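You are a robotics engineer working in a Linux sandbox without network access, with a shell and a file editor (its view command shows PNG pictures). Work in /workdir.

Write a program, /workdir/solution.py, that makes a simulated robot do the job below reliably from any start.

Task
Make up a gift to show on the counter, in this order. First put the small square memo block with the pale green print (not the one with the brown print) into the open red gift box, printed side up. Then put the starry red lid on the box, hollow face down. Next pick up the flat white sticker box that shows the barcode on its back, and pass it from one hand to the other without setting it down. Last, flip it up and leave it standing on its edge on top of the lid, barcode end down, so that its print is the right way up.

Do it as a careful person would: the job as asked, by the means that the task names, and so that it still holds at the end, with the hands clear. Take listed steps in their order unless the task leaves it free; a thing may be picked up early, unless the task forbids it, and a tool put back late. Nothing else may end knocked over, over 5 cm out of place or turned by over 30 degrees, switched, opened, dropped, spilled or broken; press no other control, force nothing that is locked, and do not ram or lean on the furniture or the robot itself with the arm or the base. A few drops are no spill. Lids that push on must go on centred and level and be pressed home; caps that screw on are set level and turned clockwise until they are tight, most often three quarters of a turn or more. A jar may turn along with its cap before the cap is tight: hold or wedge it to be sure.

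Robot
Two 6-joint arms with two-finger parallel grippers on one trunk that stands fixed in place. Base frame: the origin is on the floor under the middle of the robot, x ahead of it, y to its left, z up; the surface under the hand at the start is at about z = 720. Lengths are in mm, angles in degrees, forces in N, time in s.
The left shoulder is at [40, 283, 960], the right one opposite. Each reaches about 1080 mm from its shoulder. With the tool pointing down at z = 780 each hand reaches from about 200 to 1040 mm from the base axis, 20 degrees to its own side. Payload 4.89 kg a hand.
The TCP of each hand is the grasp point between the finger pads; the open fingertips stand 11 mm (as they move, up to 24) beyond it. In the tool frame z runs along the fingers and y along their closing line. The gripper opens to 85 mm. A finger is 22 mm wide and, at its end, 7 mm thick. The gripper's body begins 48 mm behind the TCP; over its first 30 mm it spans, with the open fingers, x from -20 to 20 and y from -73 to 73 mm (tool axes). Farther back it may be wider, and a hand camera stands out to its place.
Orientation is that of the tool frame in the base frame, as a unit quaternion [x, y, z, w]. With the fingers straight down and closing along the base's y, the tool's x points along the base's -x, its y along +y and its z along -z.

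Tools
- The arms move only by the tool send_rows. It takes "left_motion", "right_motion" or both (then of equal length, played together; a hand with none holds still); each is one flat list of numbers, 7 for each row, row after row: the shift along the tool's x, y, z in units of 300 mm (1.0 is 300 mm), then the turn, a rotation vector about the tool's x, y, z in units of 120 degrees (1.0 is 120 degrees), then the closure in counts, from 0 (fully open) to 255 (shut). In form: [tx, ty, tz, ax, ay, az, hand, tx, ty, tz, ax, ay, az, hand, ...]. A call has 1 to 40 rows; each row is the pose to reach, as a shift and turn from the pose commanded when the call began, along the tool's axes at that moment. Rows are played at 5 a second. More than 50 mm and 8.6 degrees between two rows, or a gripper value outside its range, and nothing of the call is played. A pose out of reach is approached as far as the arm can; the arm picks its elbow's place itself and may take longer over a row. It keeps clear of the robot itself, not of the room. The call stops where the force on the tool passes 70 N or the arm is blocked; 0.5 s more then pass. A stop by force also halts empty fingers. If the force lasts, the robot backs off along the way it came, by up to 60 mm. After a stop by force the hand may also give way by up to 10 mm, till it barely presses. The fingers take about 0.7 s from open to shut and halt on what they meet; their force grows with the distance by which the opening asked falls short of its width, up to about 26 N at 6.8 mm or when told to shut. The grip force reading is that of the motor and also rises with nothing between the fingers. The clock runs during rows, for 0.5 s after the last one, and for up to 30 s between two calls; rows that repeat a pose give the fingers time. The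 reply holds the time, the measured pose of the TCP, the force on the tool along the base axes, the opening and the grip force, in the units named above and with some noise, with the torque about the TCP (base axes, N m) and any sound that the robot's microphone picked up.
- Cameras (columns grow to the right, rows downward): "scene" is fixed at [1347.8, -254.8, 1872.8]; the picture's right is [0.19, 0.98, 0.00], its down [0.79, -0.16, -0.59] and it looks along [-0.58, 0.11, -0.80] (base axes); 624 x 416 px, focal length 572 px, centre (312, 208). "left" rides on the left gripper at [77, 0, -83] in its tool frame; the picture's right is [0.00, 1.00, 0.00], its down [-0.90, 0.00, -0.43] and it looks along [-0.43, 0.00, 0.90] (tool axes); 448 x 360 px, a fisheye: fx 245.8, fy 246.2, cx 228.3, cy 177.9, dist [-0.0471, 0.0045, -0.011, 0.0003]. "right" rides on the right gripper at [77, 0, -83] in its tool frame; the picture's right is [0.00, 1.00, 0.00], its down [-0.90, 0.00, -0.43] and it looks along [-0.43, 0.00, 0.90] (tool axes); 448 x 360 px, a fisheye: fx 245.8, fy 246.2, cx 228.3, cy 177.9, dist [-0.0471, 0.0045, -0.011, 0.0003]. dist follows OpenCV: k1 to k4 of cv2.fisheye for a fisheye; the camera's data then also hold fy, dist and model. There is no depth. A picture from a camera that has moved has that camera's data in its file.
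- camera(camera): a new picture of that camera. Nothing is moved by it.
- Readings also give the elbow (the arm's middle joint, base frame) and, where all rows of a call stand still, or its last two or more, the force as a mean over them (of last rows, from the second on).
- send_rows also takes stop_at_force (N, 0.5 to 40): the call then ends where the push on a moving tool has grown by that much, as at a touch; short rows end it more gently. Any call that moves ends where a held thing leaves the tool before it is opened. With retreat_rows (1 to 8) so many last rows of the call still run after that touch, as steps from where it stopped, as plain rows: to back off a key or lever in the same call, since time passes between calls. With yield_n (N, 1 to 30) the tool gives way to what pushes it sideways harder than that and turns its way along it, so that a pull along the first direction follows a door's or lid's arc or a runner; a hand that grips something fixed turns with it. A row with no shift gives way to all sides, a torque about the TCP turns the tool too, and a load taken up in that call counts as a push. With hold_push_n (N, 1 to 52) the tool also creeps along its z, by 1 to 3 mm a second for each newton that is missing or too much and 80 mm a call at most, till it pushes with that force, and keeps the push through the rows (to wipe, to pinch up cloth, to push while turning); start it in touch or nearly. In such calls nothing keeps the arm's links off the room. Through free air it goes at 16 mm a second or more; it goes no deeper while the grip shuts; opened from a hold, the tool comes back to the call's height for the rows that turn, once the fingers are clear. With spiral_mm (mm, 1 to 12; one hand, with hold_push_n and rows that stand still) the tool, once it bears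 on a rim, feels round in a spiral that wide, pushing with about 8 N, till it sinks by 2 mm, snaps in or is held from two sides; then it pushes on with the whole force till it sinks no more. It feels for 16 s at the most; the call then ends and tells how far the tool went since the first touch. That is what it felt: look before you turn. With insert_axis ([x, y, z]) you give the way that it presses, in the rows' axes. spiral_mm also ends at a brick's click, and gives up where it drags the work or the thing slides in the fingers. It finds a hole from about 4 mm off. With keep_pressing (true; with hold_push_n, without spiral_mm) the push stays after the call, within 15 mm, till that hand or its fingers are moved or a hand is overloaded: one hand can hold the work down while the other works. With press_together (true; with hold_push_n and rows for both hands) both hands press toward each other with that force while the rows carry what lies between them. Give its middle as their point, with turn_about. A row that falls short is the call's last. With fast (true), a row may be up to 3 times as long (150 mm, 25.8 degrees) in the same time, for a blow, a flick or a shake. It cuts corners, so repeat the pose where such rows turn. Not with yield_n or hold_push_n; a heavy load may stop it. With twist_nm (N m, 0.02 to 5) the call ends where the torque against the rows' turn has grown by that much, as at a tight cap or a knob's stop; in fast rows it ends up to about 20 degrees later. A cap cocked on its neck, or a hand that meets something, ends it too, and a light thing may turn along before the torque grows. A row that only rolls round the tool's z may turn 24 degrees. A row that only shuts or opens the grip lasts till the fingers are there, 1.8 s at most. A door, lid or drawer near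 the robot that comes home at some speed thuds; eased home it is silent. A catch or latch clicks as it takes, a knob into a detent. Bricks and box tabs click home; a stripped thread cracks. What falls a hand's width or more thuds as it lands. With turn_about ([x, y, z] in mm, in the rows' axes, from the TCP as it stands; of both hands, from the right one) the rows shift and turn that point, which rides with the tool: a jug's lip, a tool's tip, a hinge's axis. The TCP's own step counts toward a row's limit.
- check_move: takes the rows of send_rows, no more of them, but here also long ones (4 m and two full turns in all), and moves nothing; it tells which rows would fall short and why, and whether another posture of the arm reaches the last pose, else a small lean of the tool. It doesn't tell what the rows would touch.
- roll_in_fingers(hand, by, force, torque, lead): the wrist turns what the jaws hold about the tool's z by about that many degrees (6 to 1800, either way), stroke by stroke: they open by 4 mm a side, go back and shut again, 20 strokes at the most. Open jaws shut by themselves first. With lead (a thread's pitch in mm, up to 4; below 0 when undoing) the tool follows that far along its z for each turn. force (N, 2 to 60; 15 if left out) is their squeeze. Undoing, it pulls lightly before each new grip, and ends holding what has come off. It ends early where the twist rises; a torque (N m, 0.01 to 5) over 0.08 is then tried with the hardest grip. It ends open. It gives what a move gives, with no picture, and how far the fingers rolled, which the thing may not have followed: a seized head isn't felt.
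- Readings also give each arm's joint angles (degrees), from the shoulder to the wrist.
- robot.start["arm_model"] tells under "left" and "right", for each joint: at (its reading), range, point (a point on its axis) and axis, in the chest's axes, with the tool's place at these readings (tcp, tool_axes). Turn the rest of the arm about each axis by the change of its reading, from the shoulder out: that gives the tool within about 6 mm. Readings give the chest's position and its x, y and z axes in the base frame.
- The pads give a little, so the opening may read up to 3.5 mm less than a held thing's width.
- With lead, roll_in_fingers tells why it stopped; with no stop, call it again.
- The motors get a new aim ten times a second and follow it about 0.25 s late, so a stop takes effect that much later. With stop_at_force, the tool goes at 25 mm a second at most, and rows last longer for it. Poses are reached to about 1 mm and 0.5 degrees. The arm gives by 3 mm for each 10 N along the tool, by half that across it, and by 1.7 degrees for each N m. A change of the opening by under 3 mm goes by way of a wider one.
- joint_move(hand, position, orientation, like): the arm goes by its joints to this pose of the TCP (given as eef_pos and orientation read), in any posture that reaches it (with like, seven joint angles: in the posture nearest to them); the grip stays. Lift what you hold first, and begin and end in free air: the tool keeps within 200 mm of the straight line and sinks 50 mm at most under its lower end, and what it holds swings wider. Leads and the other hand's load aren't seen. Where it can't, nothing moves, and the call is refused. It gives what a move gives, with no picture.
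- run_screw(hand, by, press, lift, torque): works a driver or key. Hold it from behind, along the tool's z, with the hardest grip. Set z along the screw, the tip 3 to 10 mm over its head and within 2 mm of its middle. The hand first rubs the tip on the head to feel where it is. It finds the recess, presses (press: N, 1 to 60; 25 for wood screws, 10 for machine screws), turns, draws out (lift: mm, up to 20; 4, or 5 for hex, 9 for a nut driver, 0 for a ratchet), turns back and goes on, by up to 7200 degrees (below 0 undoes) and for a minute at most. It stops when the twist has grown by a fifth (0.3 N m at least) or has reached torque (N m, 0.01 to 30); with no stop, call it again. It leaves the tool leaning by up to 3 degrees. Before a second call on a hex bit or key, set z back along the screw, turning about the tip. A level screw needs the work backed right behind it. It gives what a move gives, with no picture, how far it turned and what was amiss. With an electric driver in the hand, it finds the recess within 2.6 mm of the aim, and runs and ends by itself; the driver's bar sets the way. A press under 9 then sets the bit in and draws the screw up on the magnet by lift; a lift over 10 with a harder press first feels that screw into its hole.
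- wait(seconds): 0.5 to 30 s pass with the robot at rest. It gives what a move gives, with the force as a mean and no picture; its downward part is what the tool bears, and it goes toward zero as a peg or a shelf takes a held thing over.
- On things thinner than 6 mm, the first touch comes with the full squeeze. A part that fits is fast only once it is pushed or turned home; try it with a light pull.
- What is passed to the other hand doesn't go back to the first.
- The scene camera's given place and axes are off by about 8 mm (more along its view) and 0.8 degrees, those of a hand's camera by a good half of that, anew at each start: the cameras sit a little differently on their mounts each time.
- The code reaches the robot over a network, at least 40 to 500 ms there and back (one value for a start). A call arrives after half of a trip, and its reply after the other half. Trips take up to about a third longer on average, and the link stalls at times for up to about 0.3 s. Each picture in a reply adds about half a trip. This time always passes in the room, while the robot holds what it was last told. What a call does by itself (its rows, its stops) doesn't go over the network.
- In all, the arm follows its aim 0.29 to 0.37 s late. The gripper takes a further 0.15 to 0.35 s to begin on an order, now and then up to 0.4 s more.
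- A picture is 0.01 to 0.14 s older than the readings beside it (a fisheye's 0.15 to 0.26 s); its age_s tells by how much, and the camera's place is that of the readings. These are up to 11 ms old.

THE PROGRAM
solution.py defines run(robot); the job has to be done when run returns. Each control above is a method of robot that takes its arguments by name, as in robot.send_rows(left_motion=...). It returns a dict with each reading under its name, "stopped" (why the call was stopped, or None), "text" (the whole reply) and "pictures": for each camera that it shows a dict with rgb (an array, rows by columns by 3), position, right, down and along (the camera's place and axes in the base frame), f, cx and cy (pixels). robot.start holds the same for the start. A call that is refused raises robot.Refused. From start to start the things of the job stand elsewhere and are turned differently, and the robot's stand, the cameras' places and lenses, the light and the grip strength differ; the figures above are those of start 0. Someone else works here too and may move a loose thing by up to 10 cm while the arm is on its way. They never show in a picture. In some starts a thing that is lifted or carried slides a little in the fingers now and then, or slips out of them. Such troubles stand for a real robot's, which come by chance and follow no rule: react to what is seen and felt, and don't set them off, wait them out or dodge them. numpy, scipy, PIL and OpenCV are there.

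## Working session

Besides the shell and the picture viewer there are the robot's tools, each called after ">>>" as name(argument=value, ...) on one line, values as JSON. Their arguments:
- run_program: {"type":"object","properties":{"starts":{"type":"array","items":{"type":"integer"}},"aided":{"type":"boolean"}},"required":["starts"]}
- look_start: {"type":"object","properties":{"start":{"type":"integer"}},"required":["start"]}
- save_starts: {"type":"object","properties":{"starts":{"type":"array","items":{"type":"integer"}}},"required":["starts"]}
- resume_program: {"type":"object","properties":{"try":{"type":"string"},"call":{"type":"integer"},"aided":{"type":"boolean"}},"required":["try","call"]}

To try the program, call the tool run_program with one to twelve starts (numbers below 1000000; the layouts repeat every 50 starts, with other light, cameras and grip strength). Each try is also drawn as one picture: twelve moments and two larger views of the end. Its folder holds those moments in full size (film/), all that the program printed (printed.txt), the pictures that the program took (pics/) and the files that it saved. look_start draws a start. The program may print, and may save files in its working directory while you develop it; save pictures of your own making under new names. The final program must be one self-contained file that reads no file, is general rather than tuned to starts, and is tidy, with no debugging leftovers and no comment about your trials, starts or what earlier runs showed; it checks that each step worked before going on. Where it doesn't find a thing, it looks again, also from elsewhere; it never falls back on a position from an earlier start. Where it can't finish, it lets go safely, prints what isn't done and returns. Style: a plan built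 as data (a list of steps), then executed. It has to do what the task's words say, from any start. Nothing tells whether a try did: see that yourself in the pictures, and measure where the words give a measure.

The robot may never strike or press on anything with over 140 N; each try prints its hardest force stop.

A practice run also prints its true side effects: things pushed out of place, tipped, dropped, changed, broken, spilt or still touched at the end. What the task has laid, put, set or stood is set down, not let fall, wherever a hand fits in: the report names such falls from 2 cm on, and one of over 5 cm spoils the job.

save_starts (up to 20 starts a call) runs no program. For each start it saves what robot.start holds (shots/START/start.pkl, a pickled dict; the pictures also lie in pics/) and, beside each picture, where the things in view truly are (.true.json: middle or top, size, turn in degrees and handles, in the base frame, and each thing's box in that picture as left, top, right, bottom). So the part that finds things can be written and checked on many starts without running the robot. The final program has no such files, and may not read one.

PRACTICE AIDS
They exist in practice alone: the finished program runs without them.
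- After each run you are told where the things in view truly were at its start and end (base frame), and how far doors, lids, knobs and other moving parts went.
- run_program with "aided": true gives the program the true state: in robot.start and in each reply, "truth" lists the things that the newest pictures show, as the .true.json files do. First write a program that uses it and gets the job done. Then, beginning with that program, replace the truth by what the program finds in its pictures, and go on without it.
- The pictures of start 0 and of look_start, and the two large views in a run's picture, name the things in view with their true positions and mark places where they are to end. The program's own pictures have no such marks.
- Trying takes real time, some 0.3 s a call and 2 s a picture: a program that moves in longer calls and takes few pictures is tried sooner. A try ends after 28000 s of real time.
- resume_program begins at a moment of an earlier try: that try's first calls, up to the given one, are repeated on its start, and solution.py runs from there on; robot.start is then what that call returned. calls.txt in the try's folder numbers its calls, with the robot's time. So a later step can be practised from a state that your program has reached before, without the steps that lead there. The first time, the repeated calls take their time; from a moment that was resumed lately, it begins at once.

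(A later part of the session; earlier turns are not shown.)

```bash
    carry_lid(work, shifted(seat, (depth + 10) * Z), 2)
    return None


LID_GAP = 8.0


def close_box(work):
    scene = work.scene
    views = []
    for hand in HANDS:
        work.go_look(hand, scene.things[BOX], 260)
        views += work.look([hand])
        work.park(hand)
    if not work.locate(BOX, views):
        work.lost.add(BOX)
        raise Trouble("the gift box is not where it was")
    start = scene.things[LID]
    moves = ways_to(scene, lid_holds(LID_GAP), seats_on_box(scene))
    for move in moves:
        if move.kind != "slide" and move.strain < TOO_TIGHT:
            move.strain += lid_route(scene, move.holds[[move.index]], start, move.target)[0] / 2
    move = easiest(moves, "bring the lid to the box")
    if move.kind == "slide":
        return work.slide(move)
    if not squeeze_lid(work, move):
        return
    for way in lid_route(scene, move.holds[[move.index]], held_lid(work), move.target)[1][1:]:
        carry_lid(work, way)
    target = move.target
    if move.kind == "put":
        views = work.arms.look(HANDS)
        follow_lid(work, views)
        work.notice_moves(work.look(["scene"]))
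        target = ease_over_rim(work, min(seats_on_box(scene), key=lambda T: apart(T, move.target)[1]))
        if target is None:
            raise Trouble("the lid does not go over the rim")
    carry_lid(work, shifted(target, 3 * Z), 2)
    carry_lid(work, shifted(target, -1.5 * Z), 1)
    release_lid(work)
    scene.things[LID] = target
    work.closed = move.kind == "put"


def lid_is_on(work):
    if work.closed:
        box = work.scene.things[BOX]
        work.glance(LID, HANDS)
        LOG("lid on", err(work.scene.things[LID], box @ LID_ON_BOX))
    return work.closed


def press_lid(work):
    scene = work.scene
    lid = scene.things[LID]
    moves = []
    for hand in HANDS:
        holds = top_holds(LID, hand)
        upright = 1 + holds.grips[hand][:, 2:3, 2]
        swing = np.abs(joints(hand, lid @ holds.grips[hand]) - joints(hand, work.arms.tool(hand))).max(axis=-1)
        moves += best_moves(holds.lifting_strain(scene, lid[None]) + 3 * upright + swing[:, None] / 300, "press", holds, lid[None])
    move = easiest(moves, "press the lid")
    (hand, (grip, opening)), = move.holds.way(move.index).items()
    work.park(OTHER[hand])
    work.travel(hand, backed(lid @ grip, HOVER), opening)
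    if work.glance(LID, [hand]):
        goal = scene.things[LID] @ grip
        work.arms.move({hand: shifted(goal, 30 * Z)}, 20)
        work.touch_down(hand, goal, 22)
        work.arms.stay([hand], 8, hold_push_n=12)
        work.proud = place(work.arms.tool(hand))[2] - place(goal)[2]
        LOG("proud", work.proud)
        work.withdraw(hand, 90)


def lid_is_home(work):
    return abs(work.proud) < 3.5


def pinch_strain(scene, holds, poses):
    return np.max([holds.lifting_strain(scene, poses), holds.backed(PINCH_APPROACH).strain(scene, poses)], axis=0)


PINCH_APPROACH = 65.0
OVER_EDGE = 21.0


def standing_faults(scene, holds):
    """For each pinch, the strain of the best way to stand the sticker box on the lid with it."""
    (grips,) = holds.grips.values()
    stands, faults = stands_on_lid(scene)
    lever = (place(grips)[:, 1] / 60) ** 2 + 2 * (np.maximum(place(grips)[:, 0] + 55, 0) / 60) ** 2
    return (pinch_strain(scene, holds, stands) + faults).min(axis=1) + lever


def pick_up_sticker(work):
    """Slides the sticker box till it stands out over the counter's edge, and pinches it there."""
    scene, arms = work.scene, work.arms
    sticker = scene.things[STICKER]
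    inside = carried(inverse(scene.edge), place(sticker)[None])[0, 0]
    offsets = np.array([scene.edge[:3, :3] @ [OVER_EDGE - inside, aside, 0] for aside in range(-400, 401, 40)])
    targets, tight = slid(scene, STICKER, offsets)
    moves, onward = [], []
    for hand in [work.receiver] if work.receiver else HANDS:
        holds = sticker_holds(hand)
        (grips,) = holds.grips.values()
        faults = standing_faults(scene, holds) if work.receiver else 0.6 * (place(grips)[:, 0] < -50) * np.exp(-(place(grips)[:, 1] / 35) ** 2)
        if inside < OVER_EDGE + 10:
            moves += best_moves(pinch_strain(scene, holds, sticker[None]) + faults[:, None], "pinch", holds, sticker[None])
        onward.append((pinch_strain(scene, holds, targets) + faults[:, None]).min(axis=0))
    moves += slides(scene, STICKER, targets, np.min(onward, axis=0) + tight + np.linalg.norm(offsets, axis=1) / 150 + AGAIN)
    move = easiest(moves, "take the sticker box")
    if move.kind == "slide":
        return work.slide(move)
    (hand, (grip, opening)), = move.holds.way(move.index).items()
    work.park(OTHER[hand])
    work.travel(hand, backed(sticker @ grip, PINCH_APPROACH), opening)
    work.go_look(OTHER[hand], sticker, 330)
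    if work.glance(STICKER, [OTHER[hand]]):
        work.park(OTHER[hand])
        arms.move({hand: backed(scene.things[STICKER] @ grip, PINCH_APPROACH - 10)}, 10)
        work.feel_way({hand: scene.things[STICKER] @ grip})
        work.grasp(hand, STICKER, scene.things[STICKER])
        arms.move({hand: shifted(arms.tool(hand), 50 * Z)}, 10)
        work.check_grip(hand)


def sticker_is_held(work):
    return work.holder(STICKER) is not None


def choose_meeting(work, giver, poses):
    """The best of these poses to pass the sticker box at, and the other hand's pinch."""
    scene, taker = work.scene, OTHER[giver]
    offer = inverse(work.loads[giver][1])
    holds = sticker_holds(taker)
    faults = standing_faults(scene, holds)
    usable = np.argsort(faults)[:60]
    pairs = Holds.of(STICKER, [{giver: (offer, 44.0), **holds.way(index)} for index in usable])
    own = scene.strain(giver, poses @ offer, 44.0) + scene.crowding(moved_balls(poses, thing_balls(STICKER)))
    poses = poses[np.argsort(own + (place(poses)[:, 2] - COUNTER) / 1000)[:120]]
    table = np.maximum(pairs.strain(scene, poses), pairs.backed(PINCH_APPROACH).strain(scene, poses))
    table += faults[usable, None] + scene.crowding(moved_balls(poses, thing_balls(STICKER))) + (place(poses)[:, 2] - COUNTER) / 200
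    return easiest(best_moves(table, "pass", pairs, poses), "pass the sticker box")


def pass_sticker(work):
    scene, arms = work.scene, work.arms
    if not sticker_is_held(work):
        return pick_up_sticker(work)
    giver = work.holder(STICKER)
    taker = OTHER[giver]
    poses = np.array([scene.edge @ pose([x, y, z], turn(Z, yaw)) for x, y, z, yaw in product(
        (50, 100, 160), range(-200, 201, 50), (110, 150, 200), range(0, 360, 15))])
    move = choose_meeting(work, giver, poses)
    work.travel(giver, move.target @ inverse(work.loads[giver][1]))
    work.go_look(taker, work.load_pose(giver), 330)
    if not work.follow_load(giver, [taker]):
        raise Trouble("the sticker box is not seen in the hand")
    move = choose_meeting(work, giver, work.load_pose(giver)[None])
    grip, opening = move.holds.way(move.index)[taker]
    work.travel(taker, backed(move.target @ grip, PINCH_APPROACH), opening)
    work.check_grip(giver)
    work.feel_way({taker: move.target @ grip})
    work.grasp(taker, STICKER, work.load_pose(giver))
    work.receiver = taker
    del work.loads[giver]
    arms.grip(giver, opening)
    arms.move({giver: backed(arms.tool(giver), PINCH_APPROACH)}, 12)


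def sticker_is_passed(work):
    return work.receiver in work.loads and work.gripping(work.receiver, STICKER)


def stand_sticker(work):
    scene = work.scene
    if not sticker_is_held(work):
        return pick_up_sticker(work)
    hand = work.holder(STICKER)
    other = OTHER[hand]
    work.park(other)

    def best_stand():
        return easiest([work.best_place(hand, *stands_on_lid(scene), 44.0)], "stand the sticker box on the lid").target

    def over(target, height):
        return shifted(target, height * Z) @ inverse(work.loads[hand][1])

    target = best_stand()
    work.travel(hand, over(target, 45))
    work.go_look(other, shifted(target, 0 * Z), 340)
    if not work.glance(LID, [other]):
        return
    seen = work.follow_load(hand, [other])
    LOG("upright seen", seen, err(work.load_pose(hand), shifted(target, 45 * Z)))
    work.arms.move({hand: over(target, 35)}, 8, 3)
    work.set_down(hand, target, 44.0, 20)


def sticker_stands(work):
    things = work.scene.things
    if STICKER not in things or things[STICKER][2, 0] > -0.9:
        return False
    work.park(work.receiver)
    views = work.look(CAMERAS)
    upright = pose(place(things[STICKER]), things[STICKER][:3, :3])
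    fit = fit_thing(views, STICKER, upright, np.array([3, 10, 10, 5, 1, 3.0]))
    LOG("stands", err(fit.pose, upright), fit)
    return fit.sure


def clear_hands(work):
    work.park(*HANDS)


def hands_are_clear(work):
    return all(apart(work.arms.tool(hand), PARKED[hand])[0] < 20 for hand in HANDS)


# ---------------------------------------------------------------------------- the plan


@dataclass
class Step:
    """`act` is gone through, `goes` times at most, until `done` holds."""

    title: str
    act: Callable
    done: Callable
    goes: int


PLAN = [
    Step("find the things on the counter", survey, scene_is_known, 3),
    Step("put the memo block into the gift box", pack_memo, memo_is_packed, 9),
    Step("put the lid on the gift box", close_box, lid_is_on, 9),
    Step("press the lid home", press_lid, lid_is_home, 3),
    Step("pick up the sticker box", pick_up_sticker, sticker_is_held, 9),
    Step("pass the sticker box to the other hand", pass_sticker, sticker_is_passed, 9),
    Step("stand the sticker box on the lid", stand_sticker, sticker_stands, 9),
    Step("take the hands away", clear_hands, hands_are_clear, 3),
]


def carry_out(step, work, troubles):
    troubled = False
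    for _ in range(step.goes):
        try:
            if troubled and work.scene:
                work.recover()
                if step.done(work):
                    return True
            troubled = False
            if work.scene:
                work.find_lost()
            step.act(work)
            if step.done(work):
                return True
        except troubles as trouble:
            print(f"{step.title}: {trouble}")
            troubled = True
    return False


def run(robot):
    work, troubles = Worker(robot), (Trouble, robot.Refused)
    for index, step in enumerate(PLAN):
        if not carry_out(step, work, troubles):
            print("Not done:", "; ".join(step.title for step in PLAN[index:]))
            return
    print("The gift is made up.")
EOF
cat > dev/dbg.py <<'EOF'


# ---- development logging
import time as _time, traceback as _tb
_f = open('log.txt', 'w'); _W = []; _t0 = _time.time()
def _fmt(a):
    if isinstance(a, Fit): return f"fit(s={a.support:.2f},f={a.firmness},n={a.sought})"
    if isinstance(a, np.ndarray) and a.shape == (4, 4): return f"[{place(a).round(1).tolist()} h{heading(a):.1f} z{a[:3,2].round(2).tolist()}]"
    if isinstance(a, np.ndarray): return str(a.round(2).tolist()) if a.size < 10 else 'arr'
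    if isinstance(a, Move): return f"Move({a.strain:.2f},{a.kind},{a.holds.name},{ {h:(_fmt(g),float(o)) for h,(g,o) in a.holds.way(a.index).items()} },{_fmt(a.target)})"
    if isinstance(a, dict): return '{' + ','.join(f"{k}:{_fmt(v)}" for k, v in a.items()) + '}'
    if isinstance(a, (list, tuple)): return '[' + ','.join(_fmt(v) for v in a[:6]) + ']'
    if isinstance(a, float): return f"{a:.2f}"
    if isinstance(a, (View,)): return a.camera
    if isinstance(a, (Worker, Scene, Arms, Holds)): return ''
    return str(a)
def LOG(*a):
    w = _W[0] if _W else None
    _f.write(f"{w.arms.reading['time'] if w else 0:6.1f} #{w.arms.robot.n if w else 0} r{_time.time()-_t0:.0f} " + ' '.join(_fmt(x) for x in a) + '\n'); _f.flush()
def err(A, B):
    D = inverse(B) @ A
    return np.concatenate([place(D), Rotation.from_matrix(D[:3, :3]).as_rotvec(degrees=True)]).round(1)
def _wrap(owner, name):
    f = owner[name] if isinstance(owner, dict) else getattr(owner, name)
    def g(*a, **k):
        try: r = f(*a, **k)
        except Trouble as e:
            LOG('!!', name, *a, '->', e); raise
        LOG(name, *(a if name not in ('easiest',) else a[1:]), '->', r, *([a[0].scene.things[a[1]]] if name == 'locate' else []))
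        return r
    if isinstance(owner, dict): owner[name] = g
    else: setattr(owner, name, g)
for _n in ('travel', 'touch_down', 'locate', 'glance', 'follow_load', 'recover', 'grasp', 'feel_way', 'slide'): _wrap(Worker, _n)
for _n in ('easiest', 'carry_lid'): _wrap(globals(), _n)
class _Robot:
    def __init__(s, r): s.r, s.n, s.start, s.Refused = r, 0, r.start, r.Refused
    def __getattr__(s, k):
        def f(**kw):
            s.n += 1; r = getattr(s.r, k)(**kw)
            if r.get('stopped') and 'as was asked' not in r['stopped']: LOG('STOP', r['stopped'])
            if r.get('sound') or 'sound' in r.get('text', '') or 'heard' in r.get('text', ''): LOG('SOUND', r.get('sound'), r['text'][-200:])
            if r.get('truth') and k == 'camera':
                LOG('   truth', kw['camera'], '; '.join(f"{t['name'][-11:]} {t['centre']} {t.get('yaw')} {t.get('tilt')}" for t in r['truth'] if 'centre' in t and any(x in t['name'] for x in ('memo', 'gift box', 'sticker')) and t.get('size')))
            return r
        return f
_init = Worker.__init__
def _winit(s, robot): _init(s, robot); _W[:] = [s]
Worker.__init__ = _winit
_carry_out = carry_out
def carry_out(step, work, troubles):
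    LOG('=====', step.title, work.scene.things if work.scene else '')
    return _carry_out(step, work, troubles)
_run = run
def run(robot):
    try: _run(_Robot(robot))
    except Exception:
        _f.write(_tb.format_exc()); _f.flush(); raise
EOF
dev/build.sh dev/dbg.py
```

```text
1795 solution.py
```

```bash
cd /workdir; ls; ls src dev runs; wc -l src/*.py; cat dev/build.sh; cat dev/dbg.py
```

```text
dev
pics
runs
shots
solution.py
src
start0
dev:
base.py
build.sh
cal.pkl
cat.py
dbg.py
e1.py
e2.py
e3.py
e4.py
e5.py
e6.py
kin.py
o1.py
o2.py
o3.py
o4.py
off.py
p2_old.py
scenes
sheet.py
sheet0.png
sheet12.png
sheet18.png
sheet24.png
sheet6.png
sv.py
t1.py
tab.py
tab.txt
v.png
vt.py
vt2.py
vt3.py
vt4.py
vt5.py
vt6.py

runs:
002_start1
004_start0
005_start24
006_start24
007_start24
008_start24
009_start0
009_start11
009_start14
009_start17
009_start21
009_start29
009_start3
009_start9
010_start0
010_start1
010_start10
010_start11
010_start2
010_start3
010_start4
010_start5
010_start6
010_start7
010_start8
010_start9

src:
p1_geometry.py
p2_vision.py
p3_scene.py
p4_arms.py
p5_work.py
p6_moves.py
p7_worker.py
p8_steps.py
  243 src/p1_geometry.py
  279 src/p2_vision.py
  126 src/p3_scene.py
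   85 src/p4_arms.py
   91 src/p5_work.py
  213 src/p6_moves.py
  260 src/p7_worker.py
  441 src/p8_steps.py
 1738 total
#!/bin/bash
# usage: build.sh [extra files]
cd /workdir; cat src/p*.py "$@" > solution.py; python -c "import ast;ast.parse(open('solution.py').read())"; wc -l solution.py


# ---- development logging
import time as _time, traceback as _tb
_f = open('log.txt', 'w'); _W = []; _t0 = _time.time()
def _fmt(a):
    if isinstance(a, Fit): return f"fit(s={a.support:.2f},f={a.firmness},n={a.sought})"
    if isinstance(a, np.ndarray) and a.shape == (4, 4): return f"[{place(a).round(1).tolist()} h{heading(a):.1f} z{a[:3,2].round(2).tolist()}]"
    if isinstance(a, np.ndarray): return str(a.round(2).tolist()) if a.size < 10 else 'arr'
    if isinstance(a, Move): return f"Move({a.strain:.2f},{a.kind},{a.holds.name},{ {h:(_fmt(g),float(o)) for h,(g,o) in a.holds.way(a.index).items()} },{_fmt(a.target)})"
    if isinstance(a, dict): return '{' + ','.join(f"{k}:{_fmt(v)}" for k, v in a.items()) + '}'
    if isinstance(a, (list, tuple)): return '[' + ','.join(_fmt(v) for v in a[:6]) + ']'
    if isinstance(a, float): return f"{a:.2f}"
    if isinstance(a, (View,)): return a.camera
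    if isinstance(a, (Worker, Scene, Arms, Holds)): return ''
    return str(a)
def LOG(*a):
    w = _W[0] if _W else None
    _f.write(f"{w.arms.reading['time'] if w else 0:6.1f} #{w.arms.robot.n if w else 0} r{_time.time()-_t0:.0f} " + ' '.join(_fmt(x) for x in a) + '\n'); _f.flush()
def err(A, B):
    D = inverse(B) @ A
    return np.concatenate([place(D), Rotation.from_matrix(D[:3, :3]).as_rotvec(degrees=True)]).round(1)
def _wrap(owner, name):
    f = owner[name] if isinstance(owner, dict) else getattr(owner, name)
    def g(*a, **k):
        try: r = f(*a, **k)
        except Trouble as e:
            LOG('!!', name, *a, '->', e); raise
        LOG(name, *(a if name not in ('easiest',) else a[1:]), '->', r, *([a[0].scene.things[a[1]]] if name == 'locate' else []))
        return r
    if isinstance(owner, dict): owner[name] = g
    else: setattr(owner, name, g)
for _n in ('travel', 'touch_down', 'locate', 'glance', 'follow_load', 'recover', 'grasp', 'feel_way', 'slide'): _wrap(Worker, _n)
for _n in ('easiest', 'carry_lid'): _wrap(globals(), _n)
class _Robot:
    def __init__(s, r): s.r, s.n, s.start, s.Refused = r, 0, r.start, r.Refused
    def __getattr__(s, k):
        def f(**kw):
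            s.n += 1; r = getattr(s.r, k)(**kw)
            if r.get('stopped') and 'as was asked' not in r['stopped']: LOG('STOP', r['stopped'])
            if r.get('sound') or 'sound' in r.get('text', '') or 'heard' in r.get('text', ''): LOG('SOUND', r.get('sound'), r['text'][-200:])
            if r.get('truth') and k == 'camera':
                LOG('   truth', kw['camera'], '; '.join(f"{t['name'][-11:]} {t['centre']} {t.get('yaw')} {t.get('tilt')}" for t in r['truth'] if 'centre' in t and any(x in t['name'] for x in ('memo', 'gift box', 'sticker')) and t.get('size')))
            return r
        return f
_init = Worker.__init__
def _winit(s, robot): _init(s, robot); _W[:] = [s]
Worker.__init__ = _winit
_carry_out = carry_out
def carry_out(step, work, troubles):
    LOG('=====', step.title, work.scene.things if work.scene else '')
    return _carry_out(step, work, troubles)
_run = run
def run(robot):
    try: _run(_Robot(robot))
    except Exception:
        _f.write(_tb.format_exc()); _f.flush(); raise
```

```bash
cd /workdir; cat src/p1_geometry.py src/p2_vision.py
```

```text
"""Makes up a gift on the counter with two arms.

The memo block goes into the gift box, the lid onto the box, and the sticker box is
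passed from hand to hand and stood on the lid. The lid and the sticker box are wider
than a jaw: the lid is carried between both hands, and the sticker box is slid over the
counter's edge to be pinched there. Lengths are in mm, angles in degrees, forces in N.
"""
from dataclasses import dataclass
from itertools import product
from typing import Callable

import cv2
import numpy as np
from scipy import ndimage
from scipy.spatial.transform import Rotation

COUNTER = 720.0
MEMO, BOX, LID, STICKER = "memo block", "gift box", "lid", "sticker box"
# A thing's frame lies in its middle, z through its upper face. The sticker box's z goes
# through its back and its x toward the barcode end.
SIZE = {
    MEMO: np.array([70.0, 70.0, 22.0]),
    BOX: np.array([150.0, 110.0, 60.0]),
    LID: np.array([158.0, 118.0, 20.0]),
    STICKER: np.array([148.0, 125.0, 18.0]),
}
WALL = 2.0


class Trouble(Exception):
    """Something did not go as planned; the step may be tried again."""


# ------------------------------------------------------------------------------ poses

X, Y, Z = np.eye(3)
DOWN = np.diag([-1.0, 1.0, -1.0])


def unit(v):
    return v / np.maximum(np.linalg.norm(v, axis=-1, keepdims=True), 1e-9)


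def dot(a, b):
    return np.sum(a * b, axis=-1)


def turn(axis, degrees):
    return Rotation.from_rotvec(np.multiply.outer(np.radians(degrees), axis)).as_matrix()


def pose(position=(0, 0, 0), axes=np.eye(3)):
    position, axes = np.asarray(position, float), np.asarray(axes, float)
    T = np.zeros(np.broadcast_shapes(position.shape[:-1], axes.shape[:-2]) + (4, 4))
    T[..., :3, :3], T[..., :3, 3], T[..., 3, 3] = axes, position, 1.0
    return T


def tool_pose(position, x, z):
    return pose(position, np.stack([x, np.cross(z, x), z], axis=-1))


def lying(name, x, y, yaw, on=COUNTER):
    return pose([x, y, on + SIZE[name][2] / 2], turn(Z, yaw))


def place(T):
    return T[..., :3, 3]


def heading(T):
    return np.degrees(np.arctan2(T[..., 1, 0], T[..., 0, 0]))


def inverse(T):
    return np.linalg.inv(T)


def shifted(T, by):
    return pose(place(T) + by, T[..., :3, :3])


def backed(T, distance):
    return shifted(T, -distance * T[..., :3, 2])


def nudged(T, step):
    """T shifted (mm) and turned (degrees) along its own axes."""
    return T @ pose(step[:3], Rotation.from_rotvec(step[3:], degrees=True).as_matrix())


def carried(T, points):
    return points @ np.swapaxes(T[..., :3, :3], -1, -2) + T[..., None, :3, 3]


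def apart(A, B):
    """Distance and angle between two poses."""
    angle = Rotation.from_matrix(A[:3, :3].T @ B[:3, :3]).magnitude()
    return np.linalg.norm(place(A) - place(B)), np.degrees(angle)


def between(A, B, shares):
    vector = Rotation.from_matrix(A[:3, :3].T @ B[:3, :3]).as_rotvec()
    axes = A[:3, :3] @ Rotation.from_rotvec(np.multiply.outer(shares, vector)).as_matrix()
    return pose(place(A) + np.multiply.outer(shares, place(B) - place(A)), axes)


def wrapped(degrees, period=360.0):
    return (degrees + period / 2) % period - period / 2


# ------------------------------------------------------------------------------- arms

HANDS = ("left", "right")
OTHER = {"left": "right", "right": "left"}
MIRROR = {"left": np.array([1.0, 1.0, 1.0]), "right": np.array([1.0, -1.0, 1.0])}
SHOULDER = np.array([60.0, 420.0, 960.0])
UPPER_ARM, FOREARM, WRIST_SIDE, WRIST_LINK, HAND_LENGTH = 425.0, 392.0, 134.0, 100.0, 242.1
JOINT_LOW = np.array([-160.0, -80.0, 18.0, -55.0, 20.0, -166.0])
JOINT_HIGH = np.array([160.0, 102.0, 154.0, 258.0, 160.0, 166.0])
JAW = 85.0
CAMERA = np.array([77.0, 0.0, -83.0])


def arm_plane(swing):
    """The level directions along the left arm's plane and out of it."""
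    c, s = np.cos(swing), np.sin(swing)
    return np.stack([c, -s, 0 * c], axis=-1), np.stack([s, c, 0 * c], axis=-1)


def joints(hand, T):
    """Joint angles for tool poses; out of reach the elbow comes out below zero."""
    m = MIRROR[hand]
    x, z = T[..., :3, 0] * m, T[..., :3, 2] * m
    wrist = place(T) * m - HAND_LENGTH * z - SHOULDER
    radius = np.maximum(np.hypot(wrist[..., 0], wrist[..., 1]), WRIST_SIDE)
    swing = -np.arctan2(wrist[..., 1], wrist[..., 0]) - np.arcsin(WRIST_SIDE / radius)
    ahead, out = arm_plane(swing)
    link = unit(np.cross(z, out))
    end = wrist - WRIST_LINK * link
    u, h = dot(end, ahead), end[..., 2]
    cosine = (u * u + h * h - UPPER_ARM**2 - FOREARM**2) / (2 * UPPER_ARM * FOREARM)
    elbow = np.arccos(np.clip(cosine, -1, 1))
    lift = np.arctan2(u, h) - np.arctan2(FOREARM * np.sin(elbow), UPPER_ARM + FOREARM * np.cos(elbow))
    pitch = lift + elbow + np.pi / 2 - np.arctan2(dot(link, ahead), link[..., 2])
    pitch = (pitch + 1.3) % (2 * np.pi) - 1.3
    tilt = np.arccos(np.clip(-dot(z, out), -1, 1))
    roll = np.arctan2(dot(x, np.cross(z, link)), -dot(x, link))
    elbow = elbow - np.maximum(cosine - 1, 0)
    return np.degrees(np.stack([swing, lift, elbow, pitch, tilt, roll], axis=-1))


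def joint_room(q):
    return np.minimum(q - JOINT_LOW, JOINT_HIGH - q).min(axis=-1)


def arm_frames(hand, q):
    """The tool's pose and balls (x, y, z, radius) that cover the arm."""
    swing, lift, bend, pitch, tilt, roll = np.moveaxis(np.radians(q), -1, 0)
    ahead, out = arm_plane(swing)

    def from_vertical(angle):
        return np.sin(angle)[..., None] * ahead + np.cos(angle)[..., None] * Z

    elbow = SHOULDER + UPPER_ARM * from_vertical(lift)
    end = elbow + FOREARM * from_vertical(lift + bend)
    link = from_vertical(lift + bend + np.pi / 2 - pitch)
    inner = end - WRIST_SIDE * out
    wrist = inner + WRIST_LINK * link
    z = -np.cos(tilt)[..., None] * out + np.sin(tilt)[..., None] * np.cross(out, link)
    x = -np.cos(roll)[..., None] * link + np.sin(roll)[..., None] * np.cross(z, link)
    limbs = [
        (SHOULDER - 138 * out, elbow - 138 * out, 6, 60),
        (elbow - 150 * out, elbow, 3, 66),
        (elbow, end, 8, 46),
        (end + 15 * out, inner, 4, 46),
        (inner - 20 * link, wrist, 4, 46),
        (wrist - 20 * z, wrist + 70 * z, 3, 46),
    ]
    m = MIRROR[hand]
    centres = np.stack([a + (b - a) * s for a, b, n, _ in limbs for s in np.linspace(0, 1, n)], axis=-2) * m
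    radii = np.concatenate([np.full(n, float(r)) for _, _, n, r in limbs])
    return tool_pose((wrist + HAND_LENGTH * z) * m, x * m, z * m), with_radii(centres, radii)


def with_radii(centres, radii):
    return np.concatenate([centres, np.broadcast_to(radii, centres.shape[:-1])[..., None]], axis=-1)


def moved_balls(T, balls):
    return with_radii(carried(T, balls[..., :3]), balls[..., 3])


def fingertip(opening):
    """How far the fingertips stand beyond the TCP."""
    return np.sqrt(57.15**2 - (opening / 2 - 5.9) ** 2) - 32.85


def gripper_balls(opening):
    h, t = np.asarray(opening) / 2, fingertip(opening)
    finger = [
        (7, h + 3.7, t - 4, 4), (7, h + 3.7, t - 13, 4), (6, h + 7, t - 24, 7), (6, h + 8, t - 37, 8),
        (3, h + 20, t - 52, 12), (13, h - 3, t - 47, 7), (3, h / 2 + 38, -72, 14), (5, 20, -72, 18),
    ]
    balls = [(sx * x, sy * y, z, r) for x, y, z, r in finger for sx in (-1, 1) for sy in (-1, 1)]
    balls += [(0, 0, -105, 40), (0, 0, -140, 42), (-45, 0, -115, 20), (50, 0, -110, 12), (74, 0, -92, 20)]
    return np.moveaxis(np.array([[value + 0 * h for value in ball] for ball in balls]), (0, 1), (-2, -1))


def thing_balls(name):
    """Balls that fill a flat thing."""
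    a, b, r = SIZE[name] / 2
    xs, ys = (np.linspace(0.7 * r - s, s - 0.7 * r, int(s // 12) + 1) for s in (a, b))
    return np.array([(x, y, 0, r) for x in xs for y in ys])


GRIPPER, LONG_LINKS = slice(0, 37), slice(37, 54)


def body_balls(hand, q, opening):
    T, arm = arm_frames(hand, q)
    return np.concatenate([moved_balls(T, gripper_balls(opening)), arm], axis=-2)


def room_between(a, b):
    """The least gap between two sets of balls, in units of the gap that they should keep."""
    p, q = a[..., :3], b[..., :3]
    squares = dot(p, p)[..., :, None] + dot(q, q)[..., None, :] - 2 * p @ np.swapaxes(q, -1, -2)
    radii = a[..., :, None, 3] + b[..., None, :, 3]
    return ((np.sqrt(np.abs(squares)) - radii) / (4 + radii / 4)).min(axis=(-1, -2))


def distance_to_block(points, T, size):
    beyond = np.abs((points - place(T)) @ T[:3, :3]) - np.asarray(size) / 2
    return np.linalg.norm(np.maximum(beyond, 0), axis=-1) + np.minimum(beyond.max(axis=-1), 0)


def distance_to_thing(points, name, T):
    outside = distance_to_block(points, T, SIZE[name])
    if name != BOX:
        return outside
    hollow = distance_to_block(points, shifted(T, Z * (WALL + 100)), SIZE[BOX] + [-2 * WALL, -2 * WALL, 200])
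    return np.maximum(outside, -hollow)


# --------------------------------------------------------------------------- pictures

FISHEYE_RIM = 0.97
FLAT = np.array([30.0, 30.0, 0.0, 0.0, 0.0, 20.0])
MOUNT_SPREAD = np.array([4.0, 4.0, 4.0, 0.5, 0.5, 0.5])


class View:
    """One picture. `mounts` holds each camera's correction, `cover` the balls in its way."""

    def __init__(self, camera, picture, mounts, cover):
        self.camera, self.lens, self.mounts = camera, picture, mounts
        axes = np.stack([picture[k] for k in ("right", "down", "along")], axis=1)
        self.given = pose(picture["position"], Rotation.from_matrix(axes).as_matrix())
        self.rgb = np.asarray(picture["rgb"], np.float32)
        r, g, b = np.moveaxis(self.rgb, -1, 0)
        self.redness = np.minimum(r - 2 * g + b, 2 * (r - g)) / (r + 15)
        self.paleness = b / (np.maximum(r, g) + 8)
        self.clear = self.uncovered(cover)

    def frame(self, mount=None):
        return nudged(self.given, self.mounts[self.camera] if mount is None else mount)

    def project(self, points, mount=None):
        """Pixels of points; those outside the lens's field land far off the picture."""
        T, lens = self.frame(mount), self.lens
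        p = (points - place(T)) @ T[:3, :3]
        off = np.maximum(np.hypot(p[..., 0], p[..., 1]), 1e-9)
        angle = np.minimum(np.arctan2(off, p[..., 2]), 1.4)
        if lens.get("model") == "fisheye":
            radius = angle * np.polyval([*lens["dist"][::-1], 1.0], np.minimum(angle, 1.1) ** 2)
        else:
            radius = np.tan(angle)
        scale = [lens["f"], lens.get("fy", lens["f"])]
        return p[..., :2] * (radius / off)[..., None] * scale + [lens["cx"], lens["cy"]]

    def uncovered(self, cover):
        lens, T = self.lens, self.frame()
        mask = np.ones(self.rgb.shape[:2], np.uint8)
        if lens.get("model") == "fisheye":
            rows, columns = np.indices(mask.shape)
            mask[np.hypot(columns - lens["cx"], rows - lens["cy"]) > FISHEYE_RIM * lens["f"] * 0.95] = 0
        rays = cover[:, :3] - place(T)
        ranges = np.linalg.norm(rays, axis=1)
        for pixel, ray, far, radius in zip(self.project(cover[:, :3]), rays, ranges, cover[:, 3]):
            if far > radius + 15 and ray @ T[:3, 2] > 0.3 * far:
                size = lens["f"] * np.arcsin(min((radius + 3) / far, 0.9)) + 2
                cv2.circle(mask, (int(pixel[0]), int(pixel[1])), int(size), 0, -1)
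        mask[:2] = mask[-2:] = mask[:, :2] = mask[:, -2:] = 0
        return cv2.morphologyEx(mask, cv2.MORPH_OPEN, np.ones((11, 11), np.uint8)).astype(np.float32)

    @staticmethod
    def read(image, pixels):
        """The image's values at a two-dimensional array of pixels."""
        return cv2.remap(image, pixels.astype(np.float32), None, cv2.INTER_LINEAR)


# ------------------------------------------------------------------ fitting the things


@dataclass
class Edges:
    """Points on a thing's edges (in its own frame) and where a picture shows them."""

    view: View
    points: np.ndarray
    normals: np.ndarray
    pixels: np.ndarray
    directions: np.ndarray
    sought: int

    def errors(self, T, mount=None):
        return dot(self.view.project(carried(T, self.points), mount) - self.pixels, self.normals)


def outline(name, eye, whole):
    """Points and directions along the thing's silhouette, or else its broad face's border."""
    half = SIZE[name] / 2
    points, directions = [np.zeros((0, 3))], [np.zeros((0, 3))]
    for along, first, second in ((0, 1, 2), (1, 0, 2), (2, 0, 1)):
        for s1, s2 in product((-1, 1), repeat=2):
            seen1, seen2 = s1 * eye[first] > half[first], s2 * eye[second] > half[second]
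            if (seen1 != seen2) if whole else (seen2 and along != 2):
                p = np.zeros((int(half[along] // 3), 3))
                p[:, along] = np.linspace(5 - half[along], half[along] - 5, len(p))
                p[:, first], p[:, second] = s1 * half[first], s2 * half[second]
                points.append(p)
                directions.append(np.tile(np.eye(3)[along], (len(p), 1)))
    return np.concatenate(points), np.concatenate(directions)


def find_edges(view, name, T, reach):
    """Seeks the thing's edges within `reach` pixels of where the pose T puts them."""
    red = name in (BOX, LID)
    white = not red and T[2, 2] > 0.7
    points, directions = outline(name, carried(inverse(T), place(view.frame())[None])[0], not white)
    if not len(points):
        return Edges(view, points, np.zeros((0, 2)), np.zeros((0, 2)), directions, 0)
    pixels = view.project(carried(T, points))
    normals = unit(view.project(carried(T, points + directions)) - pixels)[:, ::-1] * [1, -1]
    inward = points * [0.9, 0.9, 1.0 if white else 0.9]
    normals *= np.sign(dot(normals, pixels - view.project(carried(T, inward))))[:, None]
    offsets = np.arange(-reach - 3, reach + 3.1, 0.5)
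    lines = pixels[:, None] + offsets[:, None] * normals[:, None]
    visible = view.read(view.clear, lines).min(axis=1) > 0.99
    colours = view.read(view.rgb, lines)
    steps = (colours[:, :-2] - colours[:, 2:])[:, 3:-3]
    fall, fitting = np.linalg.norm(steps, axis=-1), True
    if red:
        tone = view.read(view.redness, lines)
        inner, outer = tone[:, :-8], tone[:, 8:]
        fitting = (inner > 0.03) & (outer < np.minimum(inner - 0.06, 0.16))
        visible &= outer.min(axis=1) < 0.16
    elif white:
        fitting = (view.read(view.paleness, lines)[:, :-8] > 0.68) & (colours[:, :-8, 2] > 72)
        fall = steps[..., 2]
    offsets = offsets[4:-4]
    merit = np.where(fitting & (np.abs(offsets) <= reach), fall, 0) / (1 + (offsets / (1.5 * reach)) ** 2)
    best = np.clip(merit.argmax(axis=1), 2, len(offsets) - 3)
    rows = np.arange(len(best))
    window = best[:, None] + np.arange(-2, 3)
    weights = np.maximum(fall[rows[:, None], window] - 0.4 * fall[rows, best][:, None], 0) + 1e-9
    shift = (weights * offsets[window]).sum(axis=1) / weights.sum(axis=1)
    good = visible & (merit[rows, best] > 6.5)
    found = pixels + shift[:, None] * normals
    return Edges(view, points[good], normals[good], found[good], directions[good], int(visible.sum()))


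def robust_fit(errors, spread, scale):
    """The parameters, each about `spread` from zero, that make errors(parameters) small."""
    x, free = np.zeros(len(spread)), np.flatnonzero(spread)
    e = errors(x)
    slopes = np.stack([(errors(0.01 * np.eye(len(x))[i]) - e) / 0.01 for i in free], axis=1)
    for _ in range(6):
        weights = 1 / (1 + (e / scale) ** 2)
        prior = 1 / spread[free] ** 2
        normal = slopes.T @ (slopes * weights[:, None]) + np.diag(prior)
        x[free] -= np.linalg.solve(normal, slopes.T @ (weights * e) + prior * x[free])
        e = errors(x)
    return x


@dataclass
class Fit:
    """A pose and how the pictures bear it out.

    Of the outline's points that are in sight (`sought`), the share `support` lies on an
    edge; `firmness` counts these along whichever of its two main directions has fewer.
    """

    pose: np.ndarray
    support: float
    firmness: int
    sought: int

    @property
    def sure(self):
        return self.support > 0.68 and self.firmness >= 8

    @property
    def refuted(self):
        return self.support < 0.5 and self.sought > 25


def judge(views, name, T):
    edges = [find_edges(view, name, T, 3) for view in views]
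    held = np.concatenate([e.directions[np.abs(e.errors(T)) < 1.3] for e in edges])
    sought = sum(e.sought for e in edges)
    return Fit(T, len(held) / max(sought, 1), int(held.sum(axis=0)[:2].min()), sought)


def fit_thing(views, name, T, spread=FLAT, reaches=(9, 5, 3, 2)):
    for reach in reaches:
        edges = [find_edges(view, name, T, reach) for view in views]

        def errors(step):
            return np.concatenate([e.errors(nudged(T, step)) for e in edges])

        T = nudged(T, robust_fit(errors, spread, reach / 4))
    return judge(views, name, T)


def calibrate(views, things, cameras, reaches):
    """Adjusts the cameras' mounts and the things' poses till all pictures agree."""
    mounts, names = views[0].mounts, list(things)
    spread = np.concatenate([np.tile(MOUNT_SPREAD, len(cameras)), np.tile(FLAT, len(names)), [1.0, 1.0]])
    for reach in reaches:
        edges = [(name, find_edges(view, name, things[name], reach)) for name in names for view in views]

        def unpack(x):
            blocks = x[:-2].reshape(-1, 6)
            return ({c: mounts[c] + b for c, b in zip(cameras, blocks)},
                    {n: nudged(things[n], b) for n, b in zip(names, blocks[len(cameras):])})

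        def errors(x):
            new_mounts, poses = unpack(x)
            bleed = {name: x[-1 if name in (BOX, LID) else -2] for name in names}
            drift = [new_mounts[c] / MOUNT_SPREAD for c in cameras]
            return np.concatenate(
                [e.errors(poses[n], new_mounts.get(e.view.camera)) + bleed[n] for n, e in edges] + drift)

        new_mounts, poses = unpack(robust_fit(errors, spread, reach / 4))
        mounts.update(new_mounts)
        things.update(poses)


# ------------------------------------------------------------------ finding the things

CELL = 4.0
AREA = (440.0, 1200.0, -700.0, 560.0)


def plan_grid(area, z, cell=CELL):
    x, y = np.meshgrid(np.arange(area[0], area[1], cell), np.arange(area[2], area[3], cell), indexing="ij")
    return np.stack([x, y, np.full_like(x, z)], axis=-1)


def plan_view(views, grid, image_of):
    """The mean of the pictures as they fall on a level grid, and where any of them does."""
    total, weight = 0.0, 1e-6
    for view in views:
        pixels = view.project(grid)
        nearness = (400 / np.linalg.norm(grid - place(view.frame()), axis=-1)) ** 2
        share = view.read(view.clear, pixels) * nearness
        total, weight = total + share * view.read(image_of(view), pixels), weight + share
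    return (total / weight).astype(np.float32), (weight > 0.02).astype(np.float32)


def oblong(size, yaw, grow):
    reach = int((np.hypot(*size[:2]) / 2 + 16) / CELL)
    cells = np.moveaxis(np.mgrid[-reach:reach + 1, -reach:reach + 1], 0, -1) * CELL
    beyond = (np.abs(cells @ turn(Z, yaw)[:2, :2]) - size[:2] / 2 - grow).max(axis=-1)
    return np.clip(0.5 - beyond / CELL, 0, 1).astype(np.float32)


def rough_places(views, name, area, on=COUNTER, count=5):
    """Poses where an oblong of the thing's size and colour stands out in the plan view."""
    size = SIZE[name]
    grid = plan_grid(area, on + size[2])
    if name in (BOX, LID):
        plan, seen = plan_view(views, grid, lambda v: np.clip((v.redness - 0.02) * 7, 0, 1))
    else:
        plan, seen = plan_view(views, grid, lambda v: np.clip((v.paleness - 0.6) * 3, 0, 1)
                               * np.clip(v.rgb[..., 2] / 100 - 0.3, 0, 1))

    def mean(kernel):
        shown, total = (cv2.filter2D(m, -1, kernel, borderType=cv2.BORDER_CONSTANT) for m in (seen, plan * seen))
        return total / np.maximum(shown, 0.6 * kernel.sum())

    yaws = np.arange(0, 90 if name == MEMO else 180, 5)
    scores = np.stack([mean(oblong(size, yaw, -1) - oblong(size, yaw, -17))
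                       - mean(oblong(size, yaw, 12) - oblong(size, yaw, 2))
                       + 0.3 * mean(oblong(size, yaw, -17)) for yaw in yaws])
    best, poses = scores.max(axis=0), []
    for _ in range(count):
        i, j = np.unravel_index(best.argmax(), best.shape)
        if best[i, j] < 0.2:
            break
        poses.append(lying(name, *grid[i, j, :2], yaws[scores[:, i, j].argmax()], on))
        best[np.linalg.norm(grid - grid[i, j], axis=-1) < 0.7 * size[1]] = 0
    return poses


def faces_of(views, name, T, margin=5):
    """The thing's broad face, a pixel to the mm, from the sharpest pictures that show it."""
    a, b, c = SIZE[name] / 2
    faces = []
    for view in views:
        eye = carried(inverse(T), place(view.frame())[None])[0]
        grid = plan_grid((margin - a, a - margin, margin - b, b - margin), np.copysign(c, eye[2]), 1.0)
        pixels = view.project(carried(T, grid))
        shown = view.read(view.clear, pixels) > 0.99
        if shown.mean() > 0.7:
            face = view.read(view.rgb, pixels)
            face[~shown] = np.median(face[shown], axis=0)
            faces.append((shown.mean() ** 4 * view.lens["f"] ** 2 * abs(eye[2]) / np.linalg.norm(eye) ** 3, face))
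    return [face for _, face in sorted(faces, key=lambda pair: -pair[0])[:3]]
```

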